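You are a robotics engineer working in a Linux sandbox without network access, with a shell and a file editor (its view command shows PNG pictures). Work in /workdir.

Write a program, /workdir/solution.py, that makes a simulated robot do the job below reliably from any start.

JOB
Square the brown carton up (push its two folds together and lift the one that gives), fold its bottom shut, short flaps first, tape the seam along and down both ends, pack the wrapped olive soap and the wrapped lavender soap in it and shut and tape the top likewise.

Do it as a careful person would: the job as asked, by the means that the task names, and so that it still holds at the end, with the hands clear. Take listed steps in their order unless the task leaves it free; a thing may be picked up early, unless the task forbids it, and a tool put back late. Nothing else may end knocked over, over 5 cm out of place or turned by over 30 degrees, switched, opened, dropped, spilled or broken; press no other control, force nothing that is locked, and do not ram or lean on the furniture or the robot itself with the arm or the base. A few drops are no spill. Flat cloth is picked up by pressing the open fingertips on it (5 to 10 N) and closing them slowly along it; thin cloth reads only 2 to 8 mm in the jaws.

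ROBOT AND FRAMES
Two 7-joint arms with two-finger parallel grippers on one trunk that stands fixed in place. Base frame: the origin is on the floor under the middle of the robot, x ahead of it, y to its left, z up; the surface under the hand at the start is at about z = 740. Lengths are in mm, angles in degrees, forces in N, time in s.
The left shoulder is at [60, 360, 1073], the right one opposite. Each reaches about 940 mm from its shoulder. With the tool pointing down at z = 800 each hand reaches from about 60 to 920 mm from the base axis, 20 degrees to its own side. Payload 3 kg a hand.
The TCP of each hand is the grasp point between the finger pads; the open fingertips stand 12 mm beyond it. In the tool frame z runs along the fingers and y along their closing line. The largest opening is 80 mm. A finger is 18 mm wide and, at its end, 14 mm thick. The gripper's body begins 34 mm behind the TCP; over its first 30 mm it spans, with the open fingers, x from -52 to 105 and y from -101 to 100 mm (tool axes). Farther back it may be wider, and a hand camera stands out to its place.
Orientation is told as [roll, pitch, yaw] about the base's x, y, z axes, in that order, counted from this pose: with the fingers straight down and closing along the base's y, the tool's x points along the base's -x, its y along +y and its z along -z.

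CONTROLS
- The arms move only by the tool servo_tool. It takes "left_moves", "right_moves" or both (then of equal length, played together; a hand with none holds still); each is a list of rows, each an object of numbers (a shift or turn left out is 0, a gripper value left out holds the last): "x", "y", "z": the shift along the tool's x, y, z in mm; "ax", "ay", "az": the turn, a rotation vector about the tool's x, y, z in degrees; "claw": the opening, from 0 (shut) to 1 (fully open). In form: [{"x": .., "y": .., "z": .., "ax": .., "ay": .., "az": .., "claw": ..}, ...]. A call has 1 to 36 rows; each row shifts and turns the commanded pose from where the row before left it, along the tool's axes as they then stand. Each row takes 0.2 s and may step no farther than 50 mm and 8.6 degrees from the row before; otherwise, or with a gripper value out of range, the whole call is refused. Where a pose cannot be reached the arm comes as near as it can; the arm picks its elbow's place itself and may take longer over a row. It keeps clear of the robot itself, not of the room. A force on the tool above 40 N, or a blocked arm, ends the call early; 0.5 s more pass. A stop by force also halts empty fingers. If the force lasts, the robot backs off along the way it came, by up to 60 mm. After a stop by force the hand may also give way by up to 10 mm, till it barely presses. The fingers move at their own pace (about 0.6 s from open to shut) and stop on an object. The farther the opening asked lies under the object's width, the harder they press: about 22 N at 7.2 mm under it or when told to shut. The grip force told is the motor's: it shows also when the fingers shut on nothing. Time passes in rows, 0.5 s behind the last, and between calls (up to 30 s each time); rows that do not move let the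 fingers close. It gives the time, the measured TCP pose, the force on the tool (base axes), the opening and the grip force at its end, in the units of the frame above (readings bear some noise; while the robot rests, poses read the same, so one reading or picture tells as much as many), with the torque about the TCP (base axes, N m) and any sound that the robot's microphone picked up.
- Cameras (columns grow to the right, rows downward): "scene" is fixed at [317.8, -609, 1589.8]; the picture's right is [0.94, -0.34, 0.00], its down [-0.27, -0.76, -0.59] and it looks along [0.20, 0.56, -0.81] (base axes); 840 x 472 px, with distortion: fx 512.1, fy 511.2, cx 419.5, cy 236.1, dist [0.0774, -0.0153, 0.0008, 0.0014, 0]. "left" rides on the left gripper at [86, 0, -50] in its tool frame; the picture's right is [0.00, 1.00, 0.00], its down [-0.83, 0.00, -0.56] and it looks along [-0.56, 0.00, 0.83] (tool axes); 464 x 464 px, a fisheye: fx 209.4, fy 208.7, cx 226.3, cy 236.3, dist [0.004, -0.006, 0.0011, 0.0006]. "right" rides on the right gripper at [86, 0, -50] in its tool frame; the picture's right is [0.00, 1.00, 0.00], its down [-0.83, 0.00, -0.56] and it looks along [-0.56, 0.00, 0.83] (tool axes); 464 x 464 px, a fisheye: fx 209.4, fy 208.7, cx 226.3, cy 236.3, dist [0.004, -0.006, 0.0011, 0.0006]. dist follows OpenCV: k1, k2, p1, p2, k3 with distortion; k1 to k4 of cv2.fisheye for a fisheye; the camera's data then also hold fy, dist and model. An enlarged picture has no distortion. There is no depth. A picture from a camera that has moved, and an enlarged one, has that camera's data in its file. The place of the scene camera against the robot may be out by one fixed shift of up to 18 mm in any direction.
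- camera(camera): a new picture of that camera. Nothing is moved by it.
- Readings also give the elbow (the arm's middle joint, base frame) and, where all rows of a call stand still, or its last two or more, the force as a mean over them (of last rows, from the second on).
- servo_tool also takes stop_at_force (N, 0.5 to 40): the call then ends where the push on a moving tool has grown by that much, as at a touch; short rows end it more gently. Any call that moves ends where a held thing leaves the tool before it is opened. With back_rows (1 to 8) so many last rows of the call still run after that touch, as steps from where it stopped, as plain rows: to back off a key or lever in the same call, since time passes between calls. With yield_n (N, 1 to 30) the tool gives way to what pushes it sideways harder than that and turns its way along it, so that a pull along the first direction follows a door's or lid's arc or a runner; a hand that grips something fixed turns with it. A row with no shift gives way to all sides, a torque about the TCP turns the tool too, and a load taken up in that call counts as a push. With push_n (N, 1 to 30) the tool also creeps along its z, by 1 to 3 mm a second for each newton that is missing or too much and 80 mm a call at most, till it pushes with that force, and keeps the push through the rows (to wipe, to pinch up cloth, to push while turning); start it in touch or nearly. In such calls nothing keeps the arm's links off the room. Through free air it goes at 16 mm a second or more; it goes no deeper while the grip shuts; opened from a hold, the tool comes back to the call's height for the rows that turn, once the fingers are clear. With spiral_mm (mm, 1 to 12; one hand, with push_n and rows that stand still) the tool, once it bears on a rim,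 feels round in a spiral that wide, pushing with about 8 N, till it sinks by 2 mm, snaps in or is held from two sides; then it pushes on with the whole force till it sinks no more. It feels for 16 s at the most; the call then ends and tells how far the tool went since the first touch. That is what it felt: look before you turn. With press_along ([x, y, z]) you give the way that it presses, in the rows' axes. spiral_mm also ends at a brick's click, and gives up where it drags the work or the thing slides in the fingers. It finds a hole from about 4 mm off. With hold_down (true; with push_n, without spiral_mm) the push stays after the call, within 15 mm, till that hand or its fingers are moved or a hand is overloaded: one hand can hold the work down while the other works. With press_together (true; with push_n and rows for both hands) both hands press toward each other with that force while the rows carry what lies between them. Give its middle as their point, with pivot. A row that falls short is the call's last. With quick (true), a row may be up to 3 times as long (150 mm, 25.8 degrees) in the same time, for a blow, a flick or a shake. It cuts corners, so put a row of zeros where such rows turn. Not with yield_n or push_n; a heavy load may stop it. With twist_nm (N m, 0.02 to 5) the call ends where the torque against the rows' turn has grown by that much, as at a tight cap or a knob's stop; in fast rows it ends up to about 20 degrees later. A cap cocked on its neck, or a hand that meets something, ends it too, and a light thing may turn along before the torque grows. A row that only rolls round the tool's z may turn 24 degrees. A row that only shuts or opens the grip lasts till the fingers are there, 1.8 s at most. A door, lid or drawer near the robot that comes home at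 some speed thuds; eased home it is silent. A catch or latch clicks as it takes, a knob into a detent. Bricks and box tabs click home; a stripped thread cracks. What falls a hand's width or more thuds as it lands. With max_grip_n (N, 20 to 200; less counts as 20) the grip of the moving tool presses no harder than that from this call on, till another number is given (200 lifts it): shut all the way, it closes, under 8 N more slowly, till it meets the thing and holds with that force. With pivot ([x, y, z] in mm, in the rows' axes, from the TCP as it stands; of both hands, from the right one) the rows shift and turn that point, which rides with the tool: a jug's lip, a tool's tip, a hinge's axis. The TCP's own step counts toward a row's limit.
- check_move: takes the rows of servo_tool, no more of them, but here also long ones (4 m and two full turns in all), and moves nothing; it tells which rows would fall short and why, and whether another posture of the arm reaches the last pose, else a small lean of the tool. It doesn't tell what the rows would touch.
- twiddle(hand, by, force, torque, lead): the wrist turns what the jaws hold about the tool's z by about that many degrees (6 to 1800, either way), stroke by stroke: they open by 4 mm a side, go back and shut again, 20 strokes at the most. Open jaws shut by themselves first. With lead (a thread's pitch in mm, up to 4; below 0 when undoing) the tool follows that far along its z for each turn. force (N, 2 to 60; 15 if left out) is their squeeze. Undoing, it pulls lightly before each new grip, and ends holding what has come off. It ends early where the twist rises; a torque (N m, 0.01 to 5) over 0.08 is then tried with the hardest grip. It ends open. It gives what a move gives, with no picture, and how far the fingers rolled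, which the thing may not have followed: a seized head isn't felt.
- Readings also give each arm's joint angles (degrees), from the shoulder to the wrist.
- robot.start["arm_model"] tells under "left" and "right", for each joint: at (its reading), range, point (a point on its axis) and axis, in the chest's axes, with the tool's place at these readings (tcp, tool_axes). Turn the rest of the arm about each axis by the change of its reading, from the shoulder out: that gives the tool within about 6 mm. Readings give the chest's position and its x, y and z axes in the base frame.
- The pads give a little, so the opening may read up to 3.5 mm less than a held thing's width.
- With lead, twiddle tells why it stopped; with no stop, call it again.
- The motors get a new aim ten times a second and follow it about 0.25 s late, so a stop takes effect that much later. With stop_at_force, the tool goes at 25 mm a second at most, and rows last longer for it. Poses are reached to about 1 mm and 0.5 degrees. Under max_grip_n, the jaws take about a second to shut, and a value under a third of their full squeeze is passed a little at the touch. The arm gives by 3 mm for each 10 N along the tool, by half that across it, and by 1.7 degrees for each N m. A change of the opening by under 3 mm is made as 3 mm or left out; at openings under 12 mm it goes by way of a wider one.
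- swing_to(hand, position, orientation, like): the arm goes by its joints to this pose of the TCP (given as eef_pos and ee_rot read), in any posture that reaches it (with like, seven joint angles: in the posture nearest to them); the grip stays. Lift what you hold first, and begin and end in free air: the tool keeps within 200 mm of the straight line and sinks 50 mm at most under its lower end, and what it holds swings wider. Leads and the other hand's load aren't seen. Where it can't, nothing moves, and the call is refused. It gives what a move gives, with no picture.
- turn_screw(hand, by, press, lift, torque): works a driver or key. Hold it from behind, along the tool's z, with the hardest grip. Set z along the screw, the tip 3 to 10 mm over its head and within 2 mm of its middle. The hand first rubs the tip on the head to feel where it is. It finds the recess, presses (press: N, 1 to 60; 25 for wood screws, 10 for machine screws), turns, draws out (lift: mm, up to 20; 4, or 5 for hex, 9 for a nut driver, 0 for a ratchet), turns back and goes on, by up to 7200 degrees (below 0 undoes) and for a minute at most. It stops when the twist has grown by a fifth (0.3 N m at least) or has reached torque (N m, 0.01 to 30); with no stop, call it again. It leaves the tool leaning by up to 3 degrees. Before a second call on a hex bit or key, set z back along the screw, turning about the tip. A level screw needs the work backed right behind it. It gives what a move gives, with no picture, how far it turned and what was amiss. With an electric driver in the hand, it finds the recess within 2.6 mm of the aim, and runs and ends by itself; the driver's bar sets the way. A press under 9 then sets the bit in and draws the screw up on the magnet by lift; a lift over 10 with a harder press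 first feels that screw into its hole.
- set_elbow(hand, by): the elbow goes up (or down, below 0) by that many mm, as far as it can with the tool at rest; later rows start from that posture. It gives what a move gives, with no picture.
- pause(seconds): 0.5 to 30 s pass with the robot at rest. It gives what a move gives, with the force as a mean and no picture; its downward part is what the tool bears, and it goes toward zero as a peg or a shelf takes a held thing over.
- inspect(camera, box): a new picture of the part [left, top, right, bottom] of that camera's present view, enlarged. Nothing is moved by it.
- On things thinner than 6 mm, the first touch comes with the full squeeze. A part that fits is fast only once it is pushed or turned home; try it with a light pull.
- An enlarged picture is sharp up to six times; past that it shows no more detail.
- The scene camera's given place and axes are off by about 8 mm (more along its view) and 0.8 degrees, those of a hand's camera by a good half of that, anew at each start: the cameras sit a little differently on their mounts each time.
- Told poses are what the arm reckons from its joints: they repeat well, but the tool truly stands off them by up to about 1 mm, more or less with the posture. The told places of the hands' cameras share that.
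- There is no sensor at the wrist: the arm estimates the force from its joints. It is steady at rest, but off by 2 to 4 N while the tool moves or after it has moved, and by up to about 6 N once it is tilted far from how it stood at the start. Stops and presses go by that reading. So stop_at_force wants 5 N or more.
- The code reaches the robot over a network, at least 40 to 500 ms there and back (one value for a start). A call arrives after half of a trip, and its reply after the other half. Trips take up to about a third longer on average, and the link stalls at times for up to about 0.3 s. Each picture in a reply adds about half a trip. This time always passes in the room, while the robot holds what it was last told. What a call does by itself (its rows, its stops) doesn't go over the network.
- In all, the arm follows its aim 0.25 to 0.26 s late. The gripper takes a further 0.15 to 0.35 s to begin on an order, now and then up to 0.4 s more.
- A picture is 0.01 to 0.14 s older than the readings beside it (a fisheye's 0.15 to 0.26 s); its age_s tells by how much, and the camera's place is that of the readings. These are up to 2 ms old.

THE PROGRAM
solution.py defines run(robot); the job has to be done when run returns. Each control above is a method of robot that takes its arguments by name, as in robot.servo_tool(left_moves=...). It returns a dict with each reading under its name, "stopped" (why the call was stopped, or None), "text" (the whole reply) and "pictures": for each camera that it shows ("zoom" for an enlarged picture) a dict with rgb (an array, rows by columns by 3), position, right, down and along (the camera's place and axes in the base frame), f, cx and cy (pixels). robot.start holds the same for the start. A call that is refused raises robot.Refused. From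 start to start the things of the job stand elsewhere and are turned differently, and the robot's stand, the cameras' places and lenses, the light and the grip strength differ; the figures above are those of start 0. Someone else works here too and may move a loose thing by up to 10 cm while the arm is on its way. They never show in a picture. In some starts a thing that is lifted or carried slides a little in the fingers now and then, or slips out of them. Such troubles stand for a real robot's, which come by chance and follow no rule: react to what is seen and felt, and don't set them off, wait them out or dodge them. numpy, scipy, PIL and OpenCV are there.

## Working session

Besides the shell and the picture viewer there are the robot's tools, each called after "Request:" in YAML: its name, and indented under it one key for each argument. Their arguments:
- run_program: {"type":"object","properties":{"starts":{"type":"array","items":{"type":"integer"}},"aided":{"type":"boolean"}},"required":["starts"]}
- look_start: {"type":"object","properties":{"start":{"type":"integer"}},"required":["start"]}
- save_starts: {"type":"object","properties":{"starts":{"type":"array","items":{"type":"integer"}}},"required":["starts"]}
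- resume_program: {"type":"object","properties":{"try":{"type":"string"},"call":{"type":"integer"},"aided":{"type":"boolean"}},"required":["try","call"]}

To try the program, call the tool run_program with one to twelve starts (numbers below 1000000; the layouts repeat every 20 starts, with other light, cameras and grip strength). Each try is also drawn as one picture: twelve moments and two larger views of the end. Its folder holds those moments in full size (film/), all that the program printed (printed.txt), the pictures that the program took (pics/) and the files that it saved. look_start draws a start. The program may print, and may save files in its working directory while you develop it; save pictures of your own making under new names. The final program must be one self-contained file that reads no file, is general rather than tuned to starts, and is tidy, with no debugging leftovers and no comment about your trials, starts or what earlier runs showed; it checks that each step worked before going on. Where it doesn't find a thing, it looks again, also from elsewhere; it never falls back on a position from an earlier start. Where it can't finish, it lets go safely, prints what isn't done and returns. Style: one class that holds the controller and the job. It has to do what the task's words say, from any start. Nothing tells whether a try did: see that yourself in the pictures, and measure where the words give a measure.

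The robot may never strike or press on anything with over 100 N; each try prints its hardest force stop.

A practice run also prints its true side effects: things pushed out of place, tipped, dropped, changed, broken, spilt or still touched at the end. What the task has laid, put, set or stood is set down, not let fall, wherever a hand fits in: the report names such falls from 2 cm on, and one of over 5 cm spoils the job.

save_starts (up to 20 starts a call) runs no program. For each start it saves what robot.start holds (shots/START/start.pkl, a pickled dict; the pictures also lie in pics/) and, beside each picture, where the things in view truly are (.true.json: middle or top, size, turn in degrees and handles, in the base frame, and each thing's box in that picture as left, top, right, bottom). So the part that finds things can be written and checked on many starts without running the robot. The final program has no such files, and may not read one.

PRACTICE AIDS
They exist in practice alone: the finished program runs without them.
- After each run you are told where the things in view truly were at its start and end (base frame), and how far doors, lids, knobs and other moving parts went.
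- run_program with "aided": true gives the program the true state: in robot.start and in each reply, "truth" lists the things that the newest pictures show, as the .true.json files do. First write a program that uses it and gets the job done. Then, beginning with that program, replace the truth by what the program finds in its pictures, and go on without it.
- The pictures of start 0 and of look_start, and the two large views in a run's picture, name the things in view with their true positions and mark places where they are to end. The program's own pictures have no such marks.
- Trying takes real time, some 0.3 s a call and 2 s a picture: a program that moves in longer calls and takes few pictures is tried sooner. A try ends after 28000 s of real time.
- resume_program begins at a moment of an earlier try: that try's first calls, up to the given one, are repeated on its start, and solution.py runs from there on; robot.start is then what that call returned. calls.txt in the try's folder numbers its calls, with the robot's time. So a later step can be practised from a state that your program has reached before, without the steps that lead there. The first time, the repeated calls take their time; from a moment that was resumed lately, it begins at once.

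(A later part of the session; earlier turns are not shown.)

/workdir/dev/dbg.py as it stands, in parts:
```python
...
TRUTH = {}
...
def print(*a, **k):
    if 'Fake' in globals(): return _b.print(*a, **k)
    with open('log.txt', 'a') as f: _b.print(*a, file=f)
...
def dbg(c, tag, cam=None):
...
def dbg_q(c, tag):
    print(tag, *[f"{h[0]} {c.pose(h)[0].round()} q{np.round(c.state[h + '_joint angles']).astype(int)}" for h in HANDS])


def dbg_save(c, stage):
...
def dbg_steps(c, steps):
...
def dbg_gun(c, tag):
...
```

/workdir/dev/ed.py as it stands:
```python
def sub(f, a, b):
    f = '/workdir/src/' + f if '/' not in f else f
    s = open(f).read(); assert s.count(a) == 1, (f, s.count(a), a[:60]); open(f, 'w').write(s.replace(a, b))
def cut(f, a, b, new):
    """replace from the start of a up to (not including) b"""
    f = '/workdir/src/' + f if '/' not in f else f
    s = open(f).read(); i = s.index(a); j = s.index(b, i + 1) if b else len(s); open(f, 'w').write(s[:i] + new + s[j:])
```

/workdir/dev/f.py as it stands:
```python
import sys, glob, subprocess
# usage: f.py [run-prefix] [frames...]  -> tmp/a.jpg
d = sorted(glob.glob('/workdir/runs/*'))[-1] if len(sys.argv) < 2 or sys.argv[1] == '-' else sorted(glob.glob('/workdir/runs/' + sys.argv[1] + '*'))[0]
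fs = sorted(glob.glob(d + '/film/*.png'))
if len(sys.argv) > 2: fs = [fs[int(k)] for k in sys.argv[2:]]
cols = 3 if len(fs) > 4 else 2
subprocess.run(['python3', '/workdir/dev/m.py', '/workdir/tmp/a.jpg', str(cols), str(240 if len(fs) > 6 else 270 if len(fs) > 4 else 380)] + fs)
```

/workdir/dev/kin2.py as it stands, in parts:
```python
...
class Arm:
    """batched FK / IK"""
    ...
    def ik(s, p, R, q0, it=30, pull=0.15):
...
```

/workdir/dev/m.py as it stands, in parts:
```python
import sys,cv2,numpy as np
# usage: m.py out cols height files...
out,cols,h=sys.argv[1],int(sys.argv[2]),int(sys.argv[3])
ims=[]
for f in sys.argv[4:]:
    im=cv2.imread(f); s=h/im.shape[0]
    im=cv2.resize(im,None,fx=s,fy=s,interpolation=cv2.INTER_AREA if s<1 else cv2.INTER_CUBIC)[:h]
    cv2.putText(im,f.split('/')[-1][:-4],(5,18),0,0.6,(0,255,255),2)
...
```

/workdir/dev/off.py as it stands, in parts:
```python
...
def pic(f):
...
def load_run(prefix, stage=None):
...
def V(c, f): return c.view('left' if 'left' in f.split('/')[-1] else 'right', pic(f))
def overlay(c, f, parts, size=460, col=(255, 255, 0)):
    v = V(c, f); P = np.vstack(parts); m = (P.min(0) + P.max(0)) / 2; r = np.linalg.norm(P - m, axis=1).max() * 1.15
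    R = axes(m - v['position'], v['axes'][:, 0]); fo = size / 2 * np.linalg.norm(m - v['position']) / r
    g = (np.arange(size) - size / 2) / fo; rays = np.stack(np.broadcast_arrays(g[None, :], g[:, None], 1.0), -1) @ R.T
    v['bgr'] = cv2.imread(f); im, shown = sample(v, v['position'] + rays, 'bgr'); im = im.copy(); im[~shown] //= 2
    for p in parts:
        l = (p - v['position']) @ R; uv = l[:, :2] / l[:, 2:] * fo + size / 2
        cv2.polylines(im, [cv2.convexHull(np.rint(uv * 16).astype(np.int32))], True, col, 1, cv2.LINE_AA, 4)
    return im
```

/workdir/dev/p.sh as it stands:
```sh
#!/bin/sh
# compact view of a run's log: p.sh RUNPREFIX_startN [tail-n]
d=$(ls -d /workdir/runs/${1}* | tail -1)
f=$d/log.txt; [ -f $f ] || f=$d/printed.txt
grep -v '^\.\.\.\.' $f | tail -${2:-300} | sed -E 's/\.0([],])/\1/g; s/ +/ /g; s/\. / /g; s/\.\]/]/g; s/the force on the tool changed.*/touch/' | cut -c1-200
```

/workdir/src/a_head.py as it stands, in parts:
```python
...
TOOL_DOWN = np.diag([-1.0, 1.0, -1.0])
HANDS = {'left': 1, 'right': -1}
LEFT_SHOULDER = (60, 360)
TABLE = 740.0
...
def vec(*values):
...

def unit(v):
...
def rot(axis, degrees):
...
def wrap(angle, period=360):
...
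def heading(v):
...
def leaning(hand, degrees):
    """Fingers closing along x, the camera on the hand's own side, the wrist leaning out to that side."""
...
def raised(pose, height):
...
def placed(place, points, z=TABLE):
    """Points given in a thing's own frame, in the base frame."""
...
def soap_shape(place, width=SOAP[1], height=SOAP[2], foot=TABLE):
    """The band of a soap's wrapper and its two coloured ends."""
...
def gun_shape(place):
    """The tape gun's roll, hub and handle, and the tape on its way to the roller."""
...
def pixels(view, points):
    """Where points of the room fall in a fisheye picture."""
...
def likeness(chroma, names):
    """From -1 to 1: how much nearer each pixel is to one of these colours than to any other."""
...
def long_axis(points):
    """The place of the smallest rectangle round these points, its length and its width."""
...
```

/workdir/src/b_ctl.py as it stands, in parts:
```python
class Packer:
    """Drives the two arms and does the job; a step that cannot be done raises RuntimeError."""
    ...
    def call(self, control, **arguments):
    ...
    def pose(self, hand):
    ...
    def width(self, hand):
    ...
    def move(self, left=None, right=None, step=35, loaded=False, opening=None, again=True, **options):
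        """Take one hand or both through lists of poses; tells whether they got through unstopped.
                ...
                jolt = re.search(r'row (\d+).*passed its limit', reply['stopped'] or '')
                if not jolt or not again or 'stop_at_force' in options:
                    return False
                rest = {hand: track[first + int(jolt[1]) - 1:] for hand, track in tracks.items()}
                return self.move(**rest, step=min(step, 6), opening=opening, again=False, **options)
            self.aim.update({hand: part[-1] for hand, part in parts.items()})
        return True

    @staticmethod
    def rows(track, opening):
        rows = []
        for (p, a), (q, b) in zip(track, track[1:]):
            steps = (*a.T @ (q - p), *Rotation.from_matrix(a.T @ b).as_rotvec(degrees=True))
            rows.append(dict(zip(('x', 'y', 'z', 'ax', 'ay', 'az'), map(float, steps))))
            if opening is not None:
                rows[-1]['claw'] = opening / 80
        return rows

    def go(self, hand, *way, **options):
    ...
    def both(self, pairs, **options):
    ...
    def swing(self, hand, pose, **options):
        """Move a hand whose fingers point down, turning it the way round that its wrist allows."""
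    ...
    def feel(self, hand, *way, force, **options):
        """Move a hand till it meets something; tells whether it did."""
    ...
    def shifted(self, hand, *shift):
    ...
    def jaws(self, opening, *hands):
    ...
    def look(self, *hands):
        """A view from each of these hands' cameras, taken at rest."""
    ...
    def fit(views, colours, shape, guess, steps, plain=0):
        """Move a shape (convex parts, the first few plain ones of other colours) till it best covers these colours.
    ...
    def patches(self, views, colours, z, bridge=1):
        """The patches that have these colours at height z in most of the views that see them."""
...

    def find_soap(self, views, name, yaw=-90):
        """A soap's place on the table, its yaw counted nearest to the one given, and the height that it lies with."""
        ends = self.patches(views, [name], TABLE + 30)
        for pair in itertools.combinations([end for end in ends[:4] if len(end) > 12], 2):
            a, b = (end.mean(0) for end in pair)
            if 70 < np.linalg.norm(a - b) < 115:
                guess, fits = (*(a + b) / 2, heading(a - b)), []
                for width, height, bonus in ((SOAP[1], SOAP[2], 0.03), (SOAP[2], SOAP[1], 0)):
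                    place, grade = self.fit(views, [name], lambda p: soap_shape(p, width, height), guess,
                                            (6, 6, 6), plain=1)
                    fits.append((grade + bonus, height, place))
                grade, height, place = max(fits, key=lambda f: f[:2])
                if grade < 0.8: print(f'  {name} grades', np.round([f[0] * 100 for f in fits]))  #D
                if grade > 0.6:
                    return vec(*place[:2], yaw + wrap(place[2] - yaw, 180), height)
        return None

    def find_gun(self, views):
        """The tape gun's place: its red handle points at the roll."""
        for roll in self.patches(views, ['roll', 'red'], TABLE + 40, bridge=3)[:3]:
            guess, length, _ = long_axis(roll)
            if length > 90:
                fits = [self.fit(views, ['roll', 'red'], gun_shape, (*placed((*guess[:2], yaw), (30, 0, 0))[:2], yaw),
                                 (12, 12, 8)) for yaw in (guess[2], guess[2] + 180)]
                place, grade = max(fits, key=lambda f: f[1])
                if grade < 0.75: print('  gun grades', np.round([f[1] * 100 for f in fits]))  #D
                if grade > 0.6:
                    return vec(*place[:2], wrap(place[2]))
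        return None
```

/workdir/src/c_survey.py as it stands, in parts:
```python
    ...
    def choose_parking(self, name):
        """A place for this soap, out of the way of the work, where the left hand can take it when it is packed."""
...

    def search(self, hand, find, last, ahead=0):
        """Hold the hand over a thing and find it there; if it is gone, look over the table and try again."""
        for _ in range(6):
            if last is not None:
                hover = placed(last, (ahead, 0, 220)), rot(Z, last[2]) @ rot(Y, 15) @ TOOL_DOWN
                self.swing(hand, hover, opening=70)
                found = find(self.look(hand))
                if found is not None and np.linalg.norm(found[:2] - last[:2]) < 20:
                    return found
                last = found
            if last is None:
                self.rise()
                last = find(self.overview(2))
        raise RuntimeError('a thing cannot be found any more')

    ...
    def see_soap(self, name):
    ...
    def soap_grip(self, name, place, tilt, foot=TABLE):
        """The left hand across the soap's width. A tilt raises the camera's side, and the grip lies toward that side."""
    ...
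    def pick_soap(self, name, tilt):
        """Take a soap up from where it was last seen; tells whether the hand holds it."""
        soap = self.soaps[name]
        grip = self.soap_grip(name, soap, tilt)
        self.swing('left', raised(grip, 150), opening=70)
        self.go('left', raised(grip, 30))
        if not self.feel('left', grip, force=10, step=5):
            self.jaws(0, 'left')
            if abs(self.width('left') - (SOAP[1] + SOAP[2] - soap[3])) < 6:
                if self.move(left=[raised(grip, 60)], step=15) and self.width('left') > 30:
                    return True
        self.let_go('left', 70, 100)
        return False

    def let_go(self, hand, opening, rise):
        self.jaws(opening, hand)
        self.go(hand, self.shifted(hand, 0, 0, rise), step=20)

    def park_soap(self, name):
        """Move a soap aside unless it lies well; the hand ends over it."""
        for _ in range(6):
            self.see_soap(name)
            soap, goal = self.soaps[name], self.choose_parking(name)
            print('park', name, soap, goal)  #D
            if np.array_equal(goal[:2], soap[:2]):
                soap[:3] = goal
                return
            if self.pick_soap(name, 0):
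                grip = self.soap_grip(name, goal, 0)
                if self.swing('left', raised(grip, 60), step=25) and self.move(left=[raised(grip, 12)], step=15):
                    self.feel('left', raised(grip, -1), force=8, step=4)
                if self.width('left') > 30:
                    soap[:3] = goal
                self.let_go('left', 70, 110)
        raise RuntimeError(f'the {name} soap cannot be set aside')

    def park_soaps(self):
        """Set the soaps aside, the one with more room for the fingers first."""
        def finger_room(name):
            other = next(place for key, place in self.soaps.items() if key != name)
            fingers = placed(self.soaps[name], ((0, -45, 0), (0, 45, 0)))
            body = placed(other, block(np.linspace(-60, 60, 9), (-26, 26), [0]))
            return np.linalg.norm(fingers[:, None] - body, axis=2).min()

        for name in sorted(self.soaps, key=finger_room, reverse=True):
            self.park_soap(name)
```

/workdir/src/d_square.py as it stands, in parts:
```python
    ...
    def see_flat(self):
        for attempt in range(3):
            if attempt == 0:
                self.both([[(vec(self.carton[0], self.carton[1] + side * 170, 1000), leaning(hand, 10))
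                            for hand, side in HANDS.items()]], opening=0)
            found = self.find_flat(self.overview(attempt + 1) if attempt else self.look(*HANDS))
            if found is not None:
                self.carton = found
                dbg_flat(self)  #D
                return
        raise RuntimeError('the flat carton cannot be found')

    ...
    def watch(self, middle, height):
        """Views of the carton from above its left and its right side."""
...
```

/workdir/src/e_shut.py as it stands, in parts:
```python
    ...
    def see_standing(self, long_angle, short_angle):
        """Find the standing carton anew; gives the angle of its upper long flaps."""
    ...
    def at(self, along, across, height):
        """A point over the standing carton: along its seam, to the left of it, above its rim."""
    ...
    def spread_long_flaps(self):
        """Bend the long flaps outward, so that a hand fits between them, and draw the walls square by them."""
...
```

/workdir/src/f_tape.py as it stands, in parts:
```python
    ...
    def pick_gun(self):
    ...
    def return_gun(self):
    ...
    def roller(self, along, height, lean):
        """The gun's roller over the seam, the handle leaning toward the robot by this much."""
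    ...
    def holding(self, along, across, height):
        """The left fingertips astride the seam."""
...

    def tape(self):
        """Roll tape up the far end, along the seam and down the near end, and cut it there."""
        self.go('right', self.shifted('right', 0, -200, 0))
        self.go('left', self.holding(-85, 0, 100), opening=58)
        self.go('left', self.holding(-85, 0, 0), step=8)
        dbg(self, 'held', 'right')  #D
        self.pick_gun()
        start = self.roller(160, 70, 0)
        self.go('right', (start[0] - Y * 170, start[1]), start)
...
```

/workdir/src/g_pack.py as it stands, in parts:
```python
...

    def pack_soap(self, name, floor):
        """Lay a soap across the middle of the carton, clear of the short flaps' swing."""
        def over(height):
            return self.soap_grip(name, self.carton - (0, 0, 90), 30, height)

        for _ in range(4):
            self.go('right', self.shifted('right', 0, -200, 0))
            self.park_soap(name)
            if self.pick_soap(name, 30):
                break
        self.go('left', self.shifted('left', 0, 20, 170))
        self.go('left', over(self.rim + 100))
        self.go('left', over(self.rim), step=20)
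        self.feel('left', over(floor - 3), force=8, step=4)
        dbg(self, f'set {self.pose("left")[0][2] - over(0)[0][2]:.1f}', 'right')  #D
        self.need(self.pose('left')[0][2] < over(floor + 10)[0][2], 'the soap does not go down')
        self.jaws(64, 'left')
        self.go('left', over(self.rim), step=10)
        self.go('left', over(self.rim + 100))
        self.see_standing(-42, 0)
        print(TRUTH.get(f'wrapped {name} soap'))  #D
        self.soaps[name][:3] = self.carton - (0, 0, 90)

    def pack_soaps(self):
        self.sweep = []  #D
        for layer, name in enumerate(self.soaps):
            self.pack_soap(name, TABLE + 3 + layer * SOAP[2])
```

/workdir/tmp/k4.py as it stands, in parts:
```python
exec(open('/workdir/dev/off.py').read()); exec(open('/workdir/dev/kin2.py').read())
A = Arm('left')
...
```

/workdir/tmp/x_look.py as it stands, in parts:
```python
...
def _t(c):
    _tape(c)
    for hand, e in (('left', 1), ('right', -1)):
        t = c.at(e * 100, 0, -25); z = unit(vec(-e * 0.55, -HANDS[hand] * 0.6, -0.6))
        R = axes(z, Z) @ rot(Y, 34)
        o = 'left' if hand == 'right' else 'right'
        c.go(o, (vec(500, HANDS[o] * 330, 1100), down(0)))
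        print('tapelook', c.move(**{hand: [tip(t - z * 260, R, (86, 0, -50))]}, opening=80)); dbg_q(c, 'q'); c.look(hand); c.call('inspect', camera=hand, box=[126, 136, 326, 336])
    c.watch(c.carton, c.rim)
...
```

```bash
cd /workdir; sh dev/p.sh 046_start10 | sed -n '/== 6/,$p'; for s in 1 3 8 12 19; do echo "## $s"; sh dev/p.sh 046_start$s | sed -n '/== 9/,$p' | grep -E 'held|start|wall|touch |mid|end |cut|standing' | cut -c1-150; done; sh dev/p.sh 046_start12 | sed -n '/== 1 /,/== 2/p'; python3 dev/f.py 046_start10
```

```text
== 6 steer call 109
[112|205s] spread FL [-3 -2 9] FR [0 4 7]
[117] standing [552.3 84.5 1.7 -40.5 0.5] 0.92 err [ 0.3 0.5 -0.3] W89 b:0,-0,-40,-40 t:0,-0,1,0
== 7 spread_long_flaps call 117
q l [738 90 979] q[ -4 54 45 60 -30 86 -54] r [367 80 980] q[ 52 2 4 132 -13 41 -26]
[119|220s] stroked C [553, 7, 866] y2.0 t90 W89 b:144,145,-40,-40 t:0,-0,1,1 FL [-4 1 6] FR [ 1 -1 5]
[121|222s] creased C [554, 7, 869] y2.0 t90 W89 b:168,169,-40,-40 t:0,-0,1,1 FL [-7 2 1] FR [ 4 -0 0]
[127] standing [551.4 84.6 2.6 -40.1 0.6] 0.92 err [-0.6 0.1 -0.4] W89 b:88,89,-40,-40 t:0,-0,1,1
== 8 fold_short_flaps call 127
[129|238s] long C [554, 9, 866] y3.0 t90 Wnan b:90,90,90,90 t:0,nan,0,1 FL [-6 4 13] FR [ 2 -2 8]
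[135] standing [551.4 86.4 3.5 44.8 2.4] 0.87 err [-0.6 0.9 0.5] Wnan b:89,89,45,45 t:0,nan,0,1
== 9 fold_long_flaps call 135
[138|252s] held C [553, 8, 866] y3.0 t90 Wnan b:90,90,88,88 t:0,nan,1,1 FL [-2 -0 14] FR [-1 2 0]
 gun grades [68 13]
gun [ 702 -651.1 38.6] [ 689 -636 10]
 STOP 144 stopped in row 11 (right hand): touch
 gun grades [69 10]
gun [ 701 -649.4 36.3] [ 689 -636 10]
 STOP 151 stopped in row 11 (right hand): touch
gun [ 690.6 -636 9.9] [ 689 -636 10]
grip 41.2
q l [467 82 937] q[-57 -58 88 135 66 64 -5] r [ 742 94 1166] q[23 41 -2 69 98 74 67]
[163] start true [159.6 -0.7 72 ] in-hand [ 1.1 -0.8 -0.6] turn -0.1 pitch -0.2 FR [ 3 4 -2] FL [-2 -0 8] w 22.0
[166] far wall true [127.5 -3.5 -67.8] in-hand [-1.1 7.4 -1.2] turn 2.4 pitch -0.6 FR [11 4 -3] FL [-5 0 9] w 22.4
 >> 167 heard: rip, rip
 STOP 168 stopped in row 14 (right hand): touch
[169] touch -5.1 true [114.8 -1.4 7.9] in-hand [ 0 3.1 -0.5] turn 1.1 pitch -0.1 FR [ 7 3 -2] FL [-3 -0 7] w 22.0 rip
[171] mid true [93 -2 7.2] in-hand [-4 66.4 -0.6] turn 20.9 pitch 0.2 FR [12 3 -1] FL [-6 0 9] w 29.7 rip
 >> 174 heard: snap, thud
[175] end true [-102.3 -0.2 5.6] in-hand [-5.7 1 0.2] turn 0.3 pitch 1.4 FR [ 2 4 -5] FL [-1 2 2] w 22.0 thud rip snap
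[179] leant true [-95.6 -0 12.2] in-hand [-5.2 0.9 0.2] turn 0.3 pitch 1.6 FR [ 2 5 -3] FL [-1 0 3] w 22.0 thud rip snap
q l [620 91 929] q[-90 -55 104 110 60 62 -6] r [ 317 69 1052] q[ 29 -10 14 155 126 70 -30]
[181] near wall true [-115.5 -0.6 -53.8] in-hand [-5.4 2.3 -0 ] turn 0.8 pitch 1.6 FR [ 2 4 -4] FL [-1 1 2] w 22.0 thud rip snap
[183] cut true [-117.3 -1.3 -57.1] in-hand [-5.1 1.6 -0.4] turn 0.6 pitch 1.1 FR [ 2 4 -6] FL [-2 1 2] w 22.0 thud rip snap
[195] standing [-12 58.5 22.2 -1.1 106.8] 0.0 err [-10.5 -26 -77.8] W87 b:89,89,81,81 t:0,-0,0,1
 >> 205 left hand out of reach, approached as far as the arm can: row 13 (row 13: the arm is stretched; short by 32.0 mm and 3.0 degrees)
FAILED the hands do not get through ['_t', 'tape', 'see_standing', 'watch', 'both', 'need']
q l [ 596 -212 1125] q[-121 -62 120 26 59 98 -41] r [ 604 -589 1127] q[ 1 9 -29 99 14 78 -113]
## 1
[137|267s] held C [463, 92, 866] y2.0 t90 Wnan b:90,91,88,89 t:0,nan,1,1 FL [ 2 -1 11] FR [-1 2 2]
[148] start true [161.6 0.1 73 ] in-hand [-0.7 1.1 -0.2] turn 0.3 pitch -0.1 FR [-4 1 -5] FL [ 1 -0 10] w 21.8
[151] far wall true [125.2 -1.9 -68.4] in-hand [-0.9 5.4 -0.4] turn 1.9 pitch 0.3 FR [ 4 1 -7] FL [-2 -1 10] w 22.4
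[154] touch -0.1 true [108 -1 13.5] in-hand [-0.2 2.5 -1 ] turn 0.7 pitch -0.2 FR [-4 -2 -2] FL [2 0 2] w 21.8 rip
[156] mid true [21 0.2 13.5] in-hand [-0.1 1 0 ] turn 0.3 pitch 0.1 FR [-3 2 5] FL [ 1 -0 1] w 21.8 rip
[160] end true [-95.8 0.4 13.7] in-hand [-0 1.6 -0.9] turn 0.5 pitch 0.1 FR [-3 1 7] FL [1 0 1] w 21.8 rip
[166] near wall true [-123.4 0.5 -60.9] in-hand [ 0 0.8 -0.6] turn 0.1 pitch 0.4 FR [-7 -1 -6] FL [5 1 7] w 21.8 rip
[168] cut true [-124.2 -0.4 -59.6] in-hand [-0.3 0.7 -1.2] turn 0.2 pitch -0.5 FR [-10 -1 -2] FL [5 1 7] w 21.8 snap rip
[180] standing [465.7 168.4 3.7 84.4 3.3] 0.95 err [ 1.7 -0.6 0.7] W87 b:90,91,90,90 t:0,0,0,1
 >> 187 right hand out of reach, approached as far as the arm can: row 18 (row 18: joint 5 at its end (1 is at the shoulder); short by 15.0 mm and 5.0
 >> 191 right hand out of reach, approached as far as the arm can: row 1 (row 1: joint 5 at its end (1 is at the shoulder); short by 8.0 mm and 6.0 de
## 3
[137|286s] held C [551, 14, 866] y1.0 t90 Wnan b:90,91,90,90 t:0,-0,1,1 FL [ 1 1 10] FR [ 1 -1 0]
[148] start true [165.6 1.7 73.5] in-hand [1.3 2.6 0.6] turn 0.8 pitch 0.5 FR [-2 -2 -4] FL [-2 1 10] w 21.9
[151] far wall true [126.3 -1.8 -67.8] in-hand [-0.6 10.1 0.7] turn 3.3 pitch 0.1 FR [ 5 -3 -4] FL [-2 2 10] w 22.8
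[154] touch -0.7 true [106.2 -0.8 14 ] in-hand [1 0.3 1 ] turn 0.1 pitch 0.8 FR [-0 -3 -2] FL [-0 2 1] w 21.9 rip
[156] mid true [21.6 1.1 13.5] in-hand [0.6 1 0.5] turn 0.3 pitch 0.5 FR [-0 -1 4] FL [-0 1 0] w 21.9 rip
[160] end true [-93.6 1 13.5] in-hand [-0.1 3.2 0.3] turn 1.0 pitch 0.4 FR [ 2 -3 7] FL [-1 1 0] w 21.9 rip
[166] near wall true [-124.3 -0.7 -64.1] in-hand [ 1.3 -3.8 -0 ] turn -1.5 pitch -0.5 FR [-6 -0 -3] FL [2 1 6] w 22.3 rip
[168] cut true [-125.6 1.1 -61.7] in-hand [ 0.6 -5 0.9] turn -1.6 pitch 0.1 FR [-7 -2 -2] FL [3 0 6] w 22.3 rip snap
[180] standing [552.9 88.6 2.1 87.1 2.3] 0.89 err [ 0.4 -1.4 0.1] W87 b:90,91,90,90 t:0,-0,1,1
 >> 191 right hand out of reach, approached as far as the arm can: row 2 (row 2: joint 2, 5 at its end (1 is at the shoulder); short by 7.0 mm and 3.0
## 8
[138|243s] held C [547, 18, 866] y1.0 t90 Wnan b:90,90,87,88 t:0,nan,0,1 FL [ 3 -4 10] FR [-1 1 -2]
[149] start true [162 -0.2 73.1] in-hand [-0.4 1.7 -0.5] turn 0.4 pitch 0.3 FR [ 0 0 -4] FL [ 2 -4 10] w 21.8
[152] far wall true [127.5 -1.2 -69.8] in-hand [-1.2 8.1 -0 ] turn 2.6 pitch 0.5 FR [ 6 0 -6] FL [ 2 -3 9] w 22.6
[155] touch 0.6 true [110 -0.1 13.1] in-hand [-1 2.7 -0.1] turn 0.7 pitch 0.4 FR [-0 1 -5] FL [ 3 -3 1] w 21.8 rip
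[157] mid true [20.6 -0.6 13.6] in-hand [-0.3 0.8 -0.5] turn 0.2 pitch 0.4 FR [1 1 2] FL [ 3 -3 1] w 21.8 rip
[161] end true [-97.4 0.4 13.8] in-hand [-0.2 1.3 0.1] turn 0.4 pitch 0.5 FR [-1 0 7] FL [ 4 -3 0] w 21.8 rip
[167] near wall true [-120.8 -0 -58.6] in-hand [-0.7 0.5 -0.6] turn 0.3 pitch 0.4 FR [-4 2 -6] FL [ 4 -2 5] w 21.8 rip
[169] cut true [-123.2 -0.1 -58.6] in-hand [ 0 -0.9 -0.1] turn -0.3 pitch 0.6 FR [-6 1 -6] FL [ 4 -2 5] w 21.8 snap rip
[181] standing [550.4 92.1 4.2 86.9 2.6] 0.89 err [0.9 0.1 0.2] W88 b:90,90,90,90 t:0,-0,1,1
 >> 192 right hand out of reach, approached as far as the arm can: row 2 (row 2: joint 2, 5 at its end (1 is at the shoulder); short by 7.0 mm and 3.0
## 12
[152|335s] held C [539, 16, 866] y1.0 t90 Wnan b:92,91,87,87 t:0,nan,1,1 FL [-1 -1 10] FR [-2 1 -1]
[163] start true [159.7 -1.1 73 ] in-hand [ 1.8 0.2 -1.1] turn 0.2 pitch 0.2 FR [-0 1 -7] FL [-1 0 9] w 21.8
[166] far wall true [126.5 -1.3 -67.7] in-hand [-1.4 10.3 -1 ] turn 3.2 pitch 0.1 FR [ 5 0 -7] FL [-2 1 10] w 22.9
[169] touch -0.3 true [108.2 -1 13.5] in-hand [ 0 2 -1.6] turn 0.7 pitch 0.2 FR [-1 0 -5] FL [0 0 2] w 21.8 rip
[171] mid true [18.7 -0 14 ] in-hand [ 0.6 -0.1 -0.7] turn -0.0 pitch 0.2 FR [ 2 1 -0] FL [-0 -0 1] w 21.8 rip
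[175] end true [-97.2 -0.2 13.8] in-hand [ 0.1 1.5 -1.2] turn 0.4 pitch -0.2 FR [1 1 3] FL [ 0 -1 -0] w 21.8 rip
[181] near wall true [-122 -1 -58.9] in-hand [ 0.6 0.2 -0.9] turn 0.1 pitch 0.1 FR [-1 1 -9] FL [ 1 -1 6] w 21.8 rip
[183] cut true [-122 -0.7 -59.2] in-hand [ 0.1 -0.4 -1.1] turn -0.1 pitch -0.2 FR [-4 1 -8] FL [ 1 -1 6] w 21.8 rip snap
[195] standing [545.5 89.7 4.5 84.7 1.9] 0.94 err [ 1.5 -0.8 0.5] W87 b:92,91,90,90 t:0,0,1,1
 >> 206 right hand out of reach, approached as far as the arm can: row 2 (row 2: joint 2, 5 at its end (1 is at the shoulder); short by 5.0 mm and 2.0
## 19
[137|267s] held C [463, 92, 866] y2.0 t90 Wnan b:90,91,88,89 t:0,nan,1,1 FL [ 2 -1 11] FR [-1 2 2]
[148] start true [161.6 0.1 73 ] in-hand [-0.7 1.1 -0.2] turn 0.3 pitch -0.1 FR [-4 1 -5] FL [ 1 -0 10] w 21.8
[151] far wall true [125.2 -1.9 -68.4] in-hand [-0.9 5.4 -0.4] turn 1.9 pitch 0.3 FR [ 4 1 -7] FL [-2 -1 10] w 22.4
[154] touch -0.1 true [108 -1 13.5] in-hand [-0.2 2.5 -1 ] turn 0.7 pitch -0.2 FR [-4 -2 -2] FL [2 0 2] w 21.8 rip
[156] mid true [21 0.2 13.5] in-hand [-0.1 1 0 ] turn 0.3 pitch 0.1 FR [-3 2 5] FL [ 1 -0 1] w 21.8 rip
[160] end true [-95.8 0.4 13.7] in-hand [-0 1.6 -0.9] turn 0.5 pitch 0.1 FR [-3 1 7] FL [1 0 1] w 21.8 rip
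[166] near wall true [-123.4 0.5 -60.9] in-hand [ 0 0.8 -0.6] turn 0.1 pitch 0.4 FR [-7 -1 -6] FL [5 1 7] w 21.8 rip
[168] cut true [-124.2 -0.4 -59.6] in-hand [-0.3 0.7 -1.2] turn 0.2 pitch -0.5 FR [-10 -1 -2] FL [5 1 7] w 21.8 snap rip
[180] standing [465.7 168.4 3.7 84.4 3.3] 0.95 err [ 1.7 -0.6 0.7] W87 b:90,91,90,90 t:0,0,0,1
 >> 187 right hand out of reach, approached as far as the arm can: row 18 (row 18: joint 5 at its end (1 is at the shoulder); short by 15.0 mm and 5.0
 >> 191 right hand out of reach, approached as far as the arm can: row 1 (row 1: joint 5 at its end (1 is at the shoulder); short by 8.0 mm and 6.0 de
== 1 survey call 13
olive [435.6 -49.7 -0.6 40 ] [437 -49 -1]
park olive [435.6 -49.7 -0.6 40 ] [425 320 0]
 STOP 24 stopped in row 4 (left hand): touch
olive [424.5 319.4 -0.2 40 ] [425 320 -1]
park olive [424.5 319.4 -0.2 40 ] [424.5 319.4 -0.2]
lavender [633.8 19.8 -43 40 ] [634 20 136]
park lavender [633.8 19.8 -43 40 ] [ 695 320 -180]
 STOP 38 stopped in row 20 (left hand): the held thing left the tool; the commanded FL [-0 1 -1] FR [-2 1 -3]
 lavender grades [79 71]
lavender [691.1 311.9 5.9 40 ] [692 312 5]
park lavender [691.1 311.9 5.9 40 ] [ 695 320 -180]
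lavender [ 692.9 321.3 -180.6 40 ] [694 320 178]
park lavender [ 692.9 321.3 -180.6 40 ] [ 692.9 321.3 -180.6]
== 2 park_soaps call 59
```

View /workdir/tmp/a.jpg

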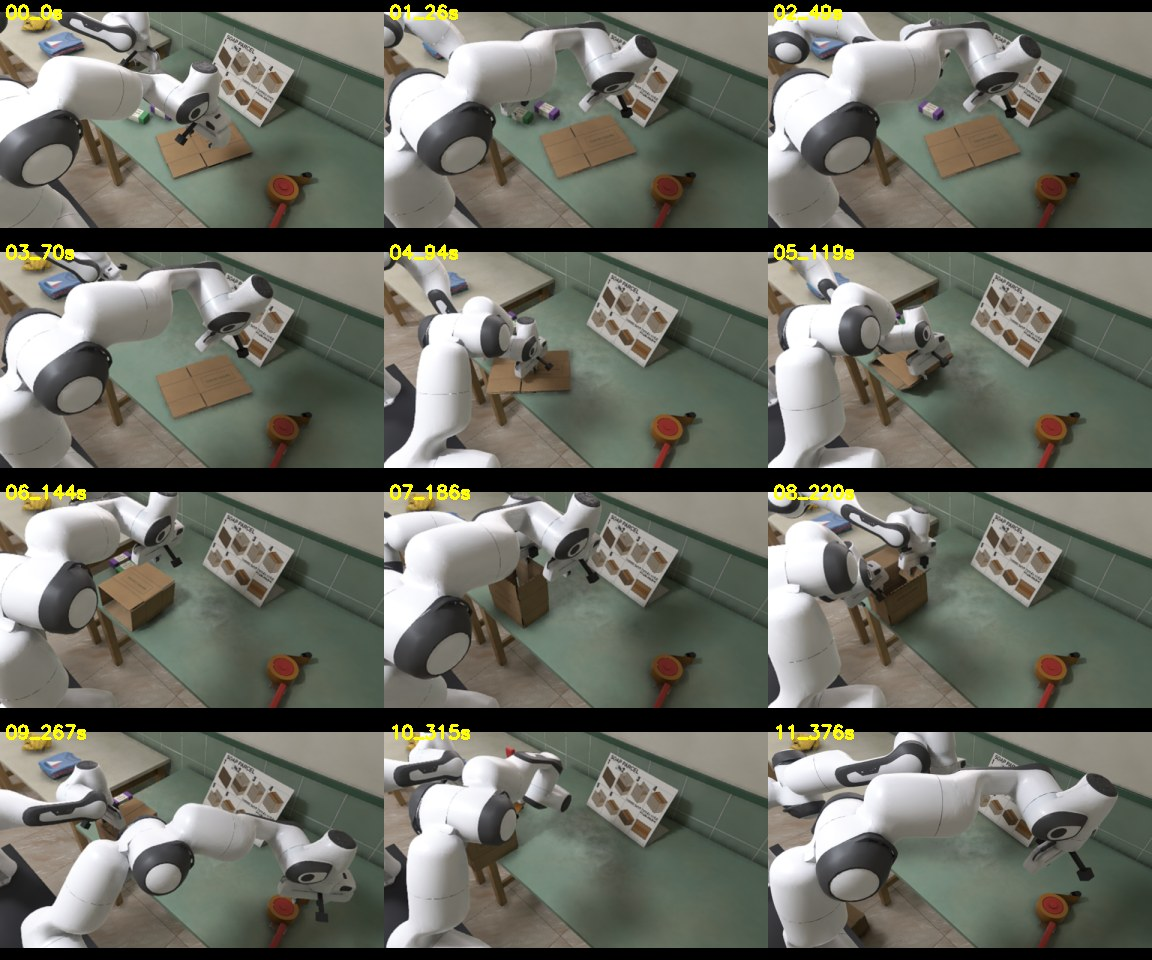

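```bash
cd /workdir; sed -i 's|runs/${1}\* |runs/${1}${3-} |; s|d=$(ls -d /workdir/runs/${1}${3-} . tail -1)|d=$(ls -d /workdir/runs/${1:-*} \| tail -1)|' dev/p.sh; cat dev/p.sh | sed -n 3p; grep -h '^q l' runs/046_start{1,3,8,12,19}/log.txt | sed -E 's/ +/ /g; s/\. / /g' | awk 'NR>0' | grep -E ' 9[0-9][0-9]\.\] q' | cut -c1-130
cat > tmp/t.py <<'EOF'
exec(open('/workdir/dev/off.py').read())
c, fs = load_run('046_start10', 9)
L = [f for k, f in fs.items() if 'right' in k]
ims = []
for f in L:
    p = pic(f)
    if p['position'][1] < -500 and p['position'][2] > 950:
        v = V(c, f); g = c.find_gun([v]); print(f, g, [long_axis(b) for b in c.patches([v], ['roll', 'red'], TABLE + 40, bridge=3)[:3]])
        if g is not None and len(ims) < 2:
            ims.append(overlay(c, f, gun_shape(g))); im = (likeness(v['chroma'], ['roll', 'red']) * 127 + 128).astype(np.uint8)[2:462, 2:462]; ims.append(np.dstack([im] * 3))
cv2.imwrite('tmp/a.jpg', np.hstack(ims))
EOF
python3 tmp/t.py
```

```text
d=$(ls -d /workdir/runs/${1:-*} | tail -1)
q l [742 85 980.] q[ 17 48 7 58 -1 84 -67] r [371 81 980.] q[ 3 5 54 130 -18 42 -21]
q l [471 83 932.] q[ 1 2 33 140 -7 34 42] r [ 750 87 1167.] q[ 0 46 35 70 76 59 68]
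q l [627 88 932.] q[ 8 22 19 112 -14 43 37] r [ 321 77 1046.] q[-13 -15 58 155 133 76 -28]
q l [ 500 330 1100.] q[ 4 -20 0 135 0 64 4] r [349 -43 958.] q[117 -47 -93 170 163 64 -43]
q l [ 505 322 1103.] q[ 6 -20 -1 135 1 64 -4] r [363 -45 968.] q[ 105 -99 -114 167 164 52 -91]
q l [741 84 980.] q[ -1 54 41 58 -27 86 -56] r [369 82 980.] q[ 48 3 9 131 -13 42 -24]
q l [467 87 932.] q[-57 -49 91 137 60 56 -5] r [ 746 87 1167.] q[ 25 40 -6 72 102 73 66]
q l [620 89 932.] q[-92 -47 110 111 52 57 -5] r [ 316 82 1045.] q[ 36 -8 10 154 131 67 -35]
q l [ 500 329 1100.] q[-46 -29 45 134 22 68 -14] r [344 -35 958.] q[118 -52 -96 170 163 64 -47]
q l [ 505 322 1104.] q[-45 -28 44 134 22 68 -20] r [358 -38 970.] q[ 107 -99 -114 167 164 55 -90]
q l [730 95 980.] q[ 16 44 7 66 -1 80 -67] r [359 88 979.] q[ 31 4 27 131 -15 42 -22]
q l [462 93 933.] q[ -2 0 36 143 -4 33 38] r [ 740 96 1168.] q[15 40 11 72 92 66 66]
q l [616 97 932.] q[ 4 21 22 115 -15 42 37] r [ 310 90 1046.] q[ 20 -9 28 154 133 68 -34]
q l [ 501 330 1101.] q[ -2 -20 5 135 2 64 2] r [340 -35 960.] q[118 -53 -96 170 163 64 -48]
q l [ 505 323 1104.] q[ 0 -20 4 135 2 64 -5] r [355 -37 972.] q[ 107 -99 -114 168 164 55 -90]
q l [729 94 980.] q[ -4 50 41 65 -26 83 -56] r [357 88 979.] q[ 36 3 23 131 -15 42 -22]
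q l [456 90 933.] q[-54 -46 90 139 58 54 -2] r [ 732 96 1166.] q[19 38 6 74 95 69 66]
q l [610 96 932.] q[-92 -43 112 114 48 53 -2] r [ 304 83 1045.] q[ 25 -9 23 155 131 69 -34]
q l [ 500 330 1100.] q[-39 -26 38 135 17 67 -10] r [334 -38 958.] q[118 -51 -95 171 164 64 -48]
q l [ 504 322 1103.] q[-37 -25 37 134 17 66 -17] r [351 -41 970.] q[ 106 -99 -115 169 164 56 -90]
q l [650 174 979.] q[-34 40 62 98 -32 74 -52] r [279 168 980.] q[ 28 12 42 122 -24 48 -6]
q l [379 164 932.] q[-109 23 136 161 -32 36 57] r [ 656 173 1168.] q[13 34 26 83 93 55 60]
q l [533 170 932.] q[-87 -12 110 138 16 35 13] r [ 228 157 1045.] q[ 16 -8 49 150 148 62 -38]
q l [676 295 959.] q[-27 79 45 41 25 127 65] r [ 500 -330 1099.] q[ -7 -20 10 135 4 64 0]
q l [ 500 330 1099.] q[-54 -33 51 134 26 70 -18] r [298 -24 982.] q[ 33 -23 21 171 164 49 0]
q l [ 498 330 1101.] q[-53 -33 49 135 27 70 -22] r [299 -24 983.] q[ 39 -23 14 171 164 49 -2]
/workdir/runs/046_start10/pics/061_right.png None [(array([ 718., -564.,  180.]), 20.0, 4.0)]
  gun grades [68. 13.]
/workdir/runs/046_start10/pics/172_right.png [ 702.  -651.1   38.6] [(array([ 675.4, -651.4,   33. ]), 242.709228515625, 109.8359146118164), (array([ 828., -656.,  180.]), 16.0, 12.0)]
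  gun grades [69. 10.]
/workdir/runs/046_start10/pics/180_right.png [ 701.  -649.4   36.3] [(array([ 674.9, -649.6,   33.3]), 243.32618713378906, 112.0338134765625)]
/workdir/runs/046_start10/pics/187_right.png [ 690.6 -636.     9.9] [(array([ 666.7, -620. ,    3.8]), 244.52391052246094, 109.62334442138672)]
```

View /workdir/tmp/a.jpg

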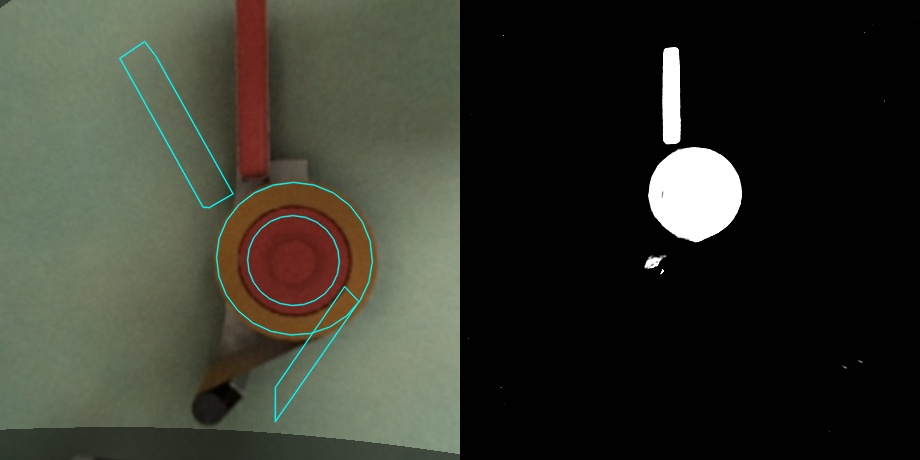

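```bash
cd /workdir
python3 - <<'EOF'
exec(open('dev/ed.py').read())
sub('a_head.py', "LEFT_SHOULDER = (60, 360)", "SHOULDERS = {'left': (60, 360), 'right': (60, -360)}")
sub('c_survey.py', "LEFT_SHOULDER", "SHOULDERS['left']")
cut('b_ctl.py', "    def find_gun", None, '''    def find_gun(self, views):
        """The tape gun's place, from the middle of its roll and the far end of its red handle."""
        for patch in self.patches(views, ['roll', 'red'], TABLE + 40, bridge=5)[:3]:
            gaps = np.linalg.norm(patch[:, None] - patch[::3], axis=2)
            roll = patch[(gaps < 52).sum(1).argmax()]
            handle = max(patch - roll, key=np.linalg.norm)
            if np.linalg.norm(handle) > 100:
                yaw = heading(-handle) - 8
                guess = (*placed((*roll, yaw), (-36, -10, 0))[:2], yaw)
                place, grade = self.fit(views, ['roll', 'red'], gun_shape, guess, (8, 8, 5))
                if grade < 0.8: print('  gun grade', grade)  #D
                if grade > 0.72:
                    return vec(*place[:2], wrap(place[2]))
        return None

''')
sub('b_ctl.py', '''name, yaw=-90):
        """A soap's place on the table, its yaw counted nearest to the one given, and the height that it lies with."""
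        ends = self.patches(views, [name], TABLE + 30)''', '''name, yaw=-90, foot=TABLE):
        """A soap's place, its yaw counted nearest to the one given, and the height that it lies with."""
        ends = self.patches(views, [name], foot + 30)''')
sub('b_ctl.py', "soap_shape(p, width, height), guess", "soap_shape(p, width, height, foot), guess")
sub('b_ctl.py', '''    @staticmethod
    def need(''', '''    def raise_elbows(self):
        """Bring up an elbow that has wandered far out to the side."""
        for hand, shoulder in SHOULDERS.items():
            toward = unit((*self.pose(hand)[0][:2] - shoulder, 0))
            if abs(np.cross(toward, (*vec(*self.state[hand + '_elbow'])[:2] - shoulder, 0))[2]) > 130:
                dbg_q(self, 'elbow')  #D
                self.call('set_elbow', hand=hand, by=200)
                dbg_q(self, 'elbow')  #D

    @staticmethod
    def need(''')
sub('d_square.py', """                    for hand, side in HANDS.items()]], opening=0)
        return self.look(*HANDS)""", """                    for hand, side in HANDS.items()]], opening=0)
        self.raise_elbows()
        return self.look(*HANDS)""")
# soaps
cut('c_survey.py', "    def let_go", "    def park_soaps", '''    def let_go(self, hand, opening, rise):
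        self.jaws(opening, hand)
        self.go(hand, self.shifted(hand, 0, 0, rise), step=20)

    def set_soap(self, name, place, tilt):
        """Set the soap that the left hand holds down on the table."""
        grip = self.soap_grip(name, place, tilt)
        if self.swing('left', raised(grip, 50), step=25) and self.move(left=[raised(grip, 12)], step=15):
            self.feel('left', raised(grip, -1), force=8, step=4)
        if self.width('left') > 30:
            self.soaps[name][:3] = place[:3]
        self.let_go('left', 70, 110)

    def park_soap(self, name):
        """Move a soap aside unless it lies well; the hand ends over it."""
        for _ in range(6):
            self.see_soap(name)
            soap, goal = self.soaps[name], self.choose_parking(name)
            print('park', name, soap, goal)  #D
            if np.array_equal(goal[:2], soap[:2]):
                soap[:3] = goal
                return
            if self.pick_soap(name, 0):
                self.set_soap(name, goal, 0)
        raise RuntimeError(f'the {name} soap cannot be set aside')

''')
sub('c_survey.py', "self.move(left=[raised(grip, 60)], step=15) and self.width", "self.move(left=[raised(grip, 50)], step=15) and self.width")
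cut('g_pack.py', "    def pack_soap(self", None, '''    def pack_soap(self, name, floor):
        """Lay a soap across the middle of the carton, clear of the short flaps' swing."""
        def over(foot):
            return self.soap_grip(name, self.carton - (0, 0, 90), 30, foot)

        for _ in range(4):
            self.go('right', self.shifted('right', 0, -200, 0))
            self.park_soap(name)
            if not self.pick_soap(name, 30):
                continue
            lifted = self.shifted('left', 0, 15, self.rim + 90 - TABLE - 50)
            if self.move(left=[lifted, over(self.rim + 90)]) and self.move(left=[over(self.rim)], step=20):
                self.feel('left', over(floor - 3), force=8, step=4)
            dbg(self, f'set {self.pose("left")[0][2] - over(0)[0][2]:.1f} {self.width("left")}', 'right')  #D
            blocked = self.width('left') > 30 and self.pose('left')[0][2] > over(floor + 18)[0][2]
            if not blocked:
                self.jaws(64, 'left')
            self.go('left', (vec(*self.pose('left')[0][:2], lifted[0][2]), self.pose('left')[1]), step=15)
            if blocked:
                self.go('left', lifted)
                self.set_soap(name, self.soaps[name], 30)
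                self.rise()
            self.hover('left', self.carton - (0, 0, 90))
            inside = self.find_soap(self.look('left'), name, foot=floor)
            print('inside', inside, TRUTH.get(f'wrapped {name} soap'))  #D
            self.see_standing(-42, 0)
            if inside is not None and np.linalg.norm(inside[:2] - self.carton[:2]) < 80:
                self.soaps[name] = inside
                return
        raise RuntimeError(f'the {name} soap does not go into the carton')

    def pack(self):
        self.spread_long_flaps()
        floor = TABLE + 3
        for name in sorted(self.soaps, key=lambda name: self.soaps[name][3]):
            self.pack_soap(name, floor)
            floor += self.soaps[name][3]

''')
sub('c_survey.py', '''                hover = placed(last, (ahead, 0, 220)), rot(Z, last[2]) @ rot(Y, 15) @ TOOL_DOWN
                self.swing(hand, hover, opening=70)
''', '''                self.hover(hand, last, ahead)
''')
sub('c_survey.py', '''    def search(self''', '''    def hover(self, hand, place, ahead=0):
        self.swing(hand, (placed(place, (ahead, 0, 220)), rot(Z, place[2]) @ rot(Y, 15) @ TOOL_DOWN), opening=70)

    def search(self''')
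# taping
cut('f_tape.py', "    def tape(self)", None, '''    def roll_tape(self):
        """Roll tape up the far end, along the seam and down the near end, and cut it there."""
        grip, start = self.width('right'), self.roller(160, 70, 0)
        self.go('right', (start[0] - Y * 170, start[1]), start)
        dbg_q(self, 'q'); dbg_gun(self, 'start')  #D
        self.go('right', self.roller(145, -68, 0), step=20)
        self.heard.clear()
        self.go('right', self.roller(130, -68, 0), self.roller(111, -68, 0), step=4, loaded=True)
        dbg_gun(self, 'far wall')  #D
        self.go('right', self.roller(111, 22, 0), self.roller(104, 22, 0), step=5, loaded=True)
        self.need('rip' in self.heard, 'the tape does not take hold')
        self.need(self.feel('right', self.roller(104, 0, 0), force=7, step=1.5, loaded=True),
                  'the roller does not meet the carton')
        self.gun_slip += self.pose('right')[0][2] - self.roller(104, 13.5, 0)[0][2]
        dbg_gun(self, f'touch {self.gun_slip:.1f}')  #D
        self.go('right', self.roller(104, 11, 0), self.roller(20, 11, 0), step=8, loaded=True)
        dbg_gun(self, 'mid')  #D
        self.need(self.width('right') < grip + 2, 'the roller is caught')
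        self.go('left', self.holding(-85, 0, 30), self.holding(-85, 190, 70), step=20)
        self.go('left', self.holding(70, 190, 70))
        self.go('right', self.roller(-30, 11, 10), self.roller(-100, 11, 10), step=10, loaded=True)
        dbg_gun(self, 'end')  #D
        self.go('right', *[self.roller(-100, 11.5, lean) for lean in range(15, 61, 5)], step=20, loaded=True)
        self.go('left', self.holding(70, 0, 40))
        self.go('left', self.holding(70, 0, 0), step=6)
        dbg_gun(self, 'leant')  #D
        dbg_q(self, 'q')  #D
        corner = ((-116, 11.5), (-124, 9), (-129, 2), (-127, -4), (-119, -5), (-119, -66), (-119, -56))
        self.go('right', *[self.roller(along, height, 60) for along, height in corner], step=5, loaded=True)
        dbg_gun(self, 'near wall')  #D
        whole = 'snap' not in self.heard
        self.go('right', self.roller(-119, -56, 50), self.roller(-119, -56, 41), step=8, loaded=True)
        dbg_gun(self, 'cut')  #D
        self.go('right', self.roller(-150, -56, 45), step=8, loaded=True)
        self.need(whole and 'snap' in self.heard, 'the tape tears early or is not cut')

    def tape(self):
        """Hold the long flaps down with the left hand, tape them with the right, and put the gun back."""
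        self.go('right', self.shifted('right', 0, -200, 0))
        self.go('left', self.holding(-85, 0, 100), opening=58)
        self.go('left', self.holding(-85, 0, 0), step=8)
        dbg(self, 'held', 'right')  #D
        self.pick_gun()
        try:
            self.roll_tape()
        finally:
            rise = max(self.rim + 200 - self.pose('right')[0][2], 60)
            self.move(right=[self.shifted('right', 0, 0, rise), self.shifted('right', 30, -200, rise)])
            self.move(left=[self.shifted('left', 0, 0, 100)], step=25)
            self.return_gun()
        self.need(self.see_standing(90, 90) > 75, 'the tape does not hold the flaps')

''')
open('src/z_tail.py', 'w').write('''    # ---- the job ----

    def persist(self, step, recover, tries=3):
        """Do a step; where it fails, take the hands up, take stock with recover and try again."""
        for left in reversed(range(tries)):
            try:
                return step()
            except RuntimeError as trouble:
                if not left:
                    raise
                print(f'Trying again, as {trouble}.')
                self.rise()
                recover()

    def work(self):
        steps = [self.survey, self.park_soaps, self.slide_flat, self.square_up, self.stand_on_top,
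                 self.steer, self.spread_long_flaps, self.fold_short_flaps,
                 self.fold_long_flaps, self.tape, self.turn_over, self.pack,
                 self.fold_short_flaps, self.fold_long_flaps, self.tape]
        steps = dbg_steps(self, steps)  #D
        for step in steps:
            step()
            dbg_save(self, step)  #D


def run(robot):
    Packer(robot).work()
''')
s = open('tmp/x_look.py').read()
s = s[:s.index("    for hand, e in")] + '''    c.both([[(c.at(side * 190, side * 130, 110), rot(Z, -25) @ leaning(hand, 10)) for hand, side in HANDS.items()]], opening=80)
    dbg_q(c, 'tapelook'); vs = c.look(*HANDS)
    for v, e in zip(vs, (1, -1)):
        u, w = pixels(v, c.at(e * 105, 0, -20)).round().astype(int).tolist()
        c.call('inspect', camera=v['hand'], box=[max(u - 80, 0), max(w - 80, 0), u + 80, w + 80])
    c.rise(); c.watch(c.carton, c.rim)
_t.__name__ = 'tape'
Packer.tape = _t
'''
open('tmp/x_look.py', 'w').write(s)
EOF
cat > tmp/t.py <<'EOF'
exec(open('/workdir/dev/off.py').read())
for r in ('046_start10', '046_start1', '046_start3', '046_start8', '046_start12', '046_start19'):
    c, fs = load_run(r + '/', 9)
    L = [f for k, f in fs.items() if 'right' in k]
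    print(r, 'survey', c.find_gun([V(c, f) for f in list(fs.values())[:6]]))
    for f in L:
        p = pic(f)
        if p['position'][1] < -450 and p['position'][2] > 950 and p['along'][2] < -0.9: print('   ', c.find_gun([V(c, f)]))
EOF
python3 tmp/t.py; cat > tmp/k4.py <<'EOF'
exec(open('/workdir/dev/off.py').read()); exec(open('/workdir/dev/kin2.py').read())
for hand, side in HANDS.items():
  A = Arm(hand)
  for O in ((560, 85, 917), (470, 170, 843), (560, 85, 843)):
        q, e, P = A.ik((vec(*O) + (side * 190, side * 130, 110))[None], (rot(Z, -25) @ leaning(hand, 10))[None], A.at[None], it=60, pull=0.03)
        print(hand, O, q[0].round(), e.round(1))
EOF
python3 tmp/k4.py
```

```text
left (560, 85, 917) [  -4.   33.   19.   79.   -0.   71. -103.] [0.]
left (470, 170, 843) [ -10.   19.   14.  111.    6.   54. -115.] [0.]
left (560, 85, 843) [  -6.   37.   20.   84.   -3.   63. -103.] [0.]
right (560, 85, 917) [ 31. -20.  14. 149.  12.  42. -29.] [0.]
right (470, 170, 843) [ 37.  -9.  26. 151.  10.  28. -11.] [0.]
right (560, 85, 843) [ 31. -11.  15. 153.  13.  29. -30.] [0.]Traceback (most recent call last):
  File "/workdir/tmp/t.py", line 3, in <module>
    c, fs = load_run(r + '/', 9)
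            ~~~~~~~~^^^^^^^^^^^^
  File "<string>", line 9, in load_run
IndexError: list index out of range
```

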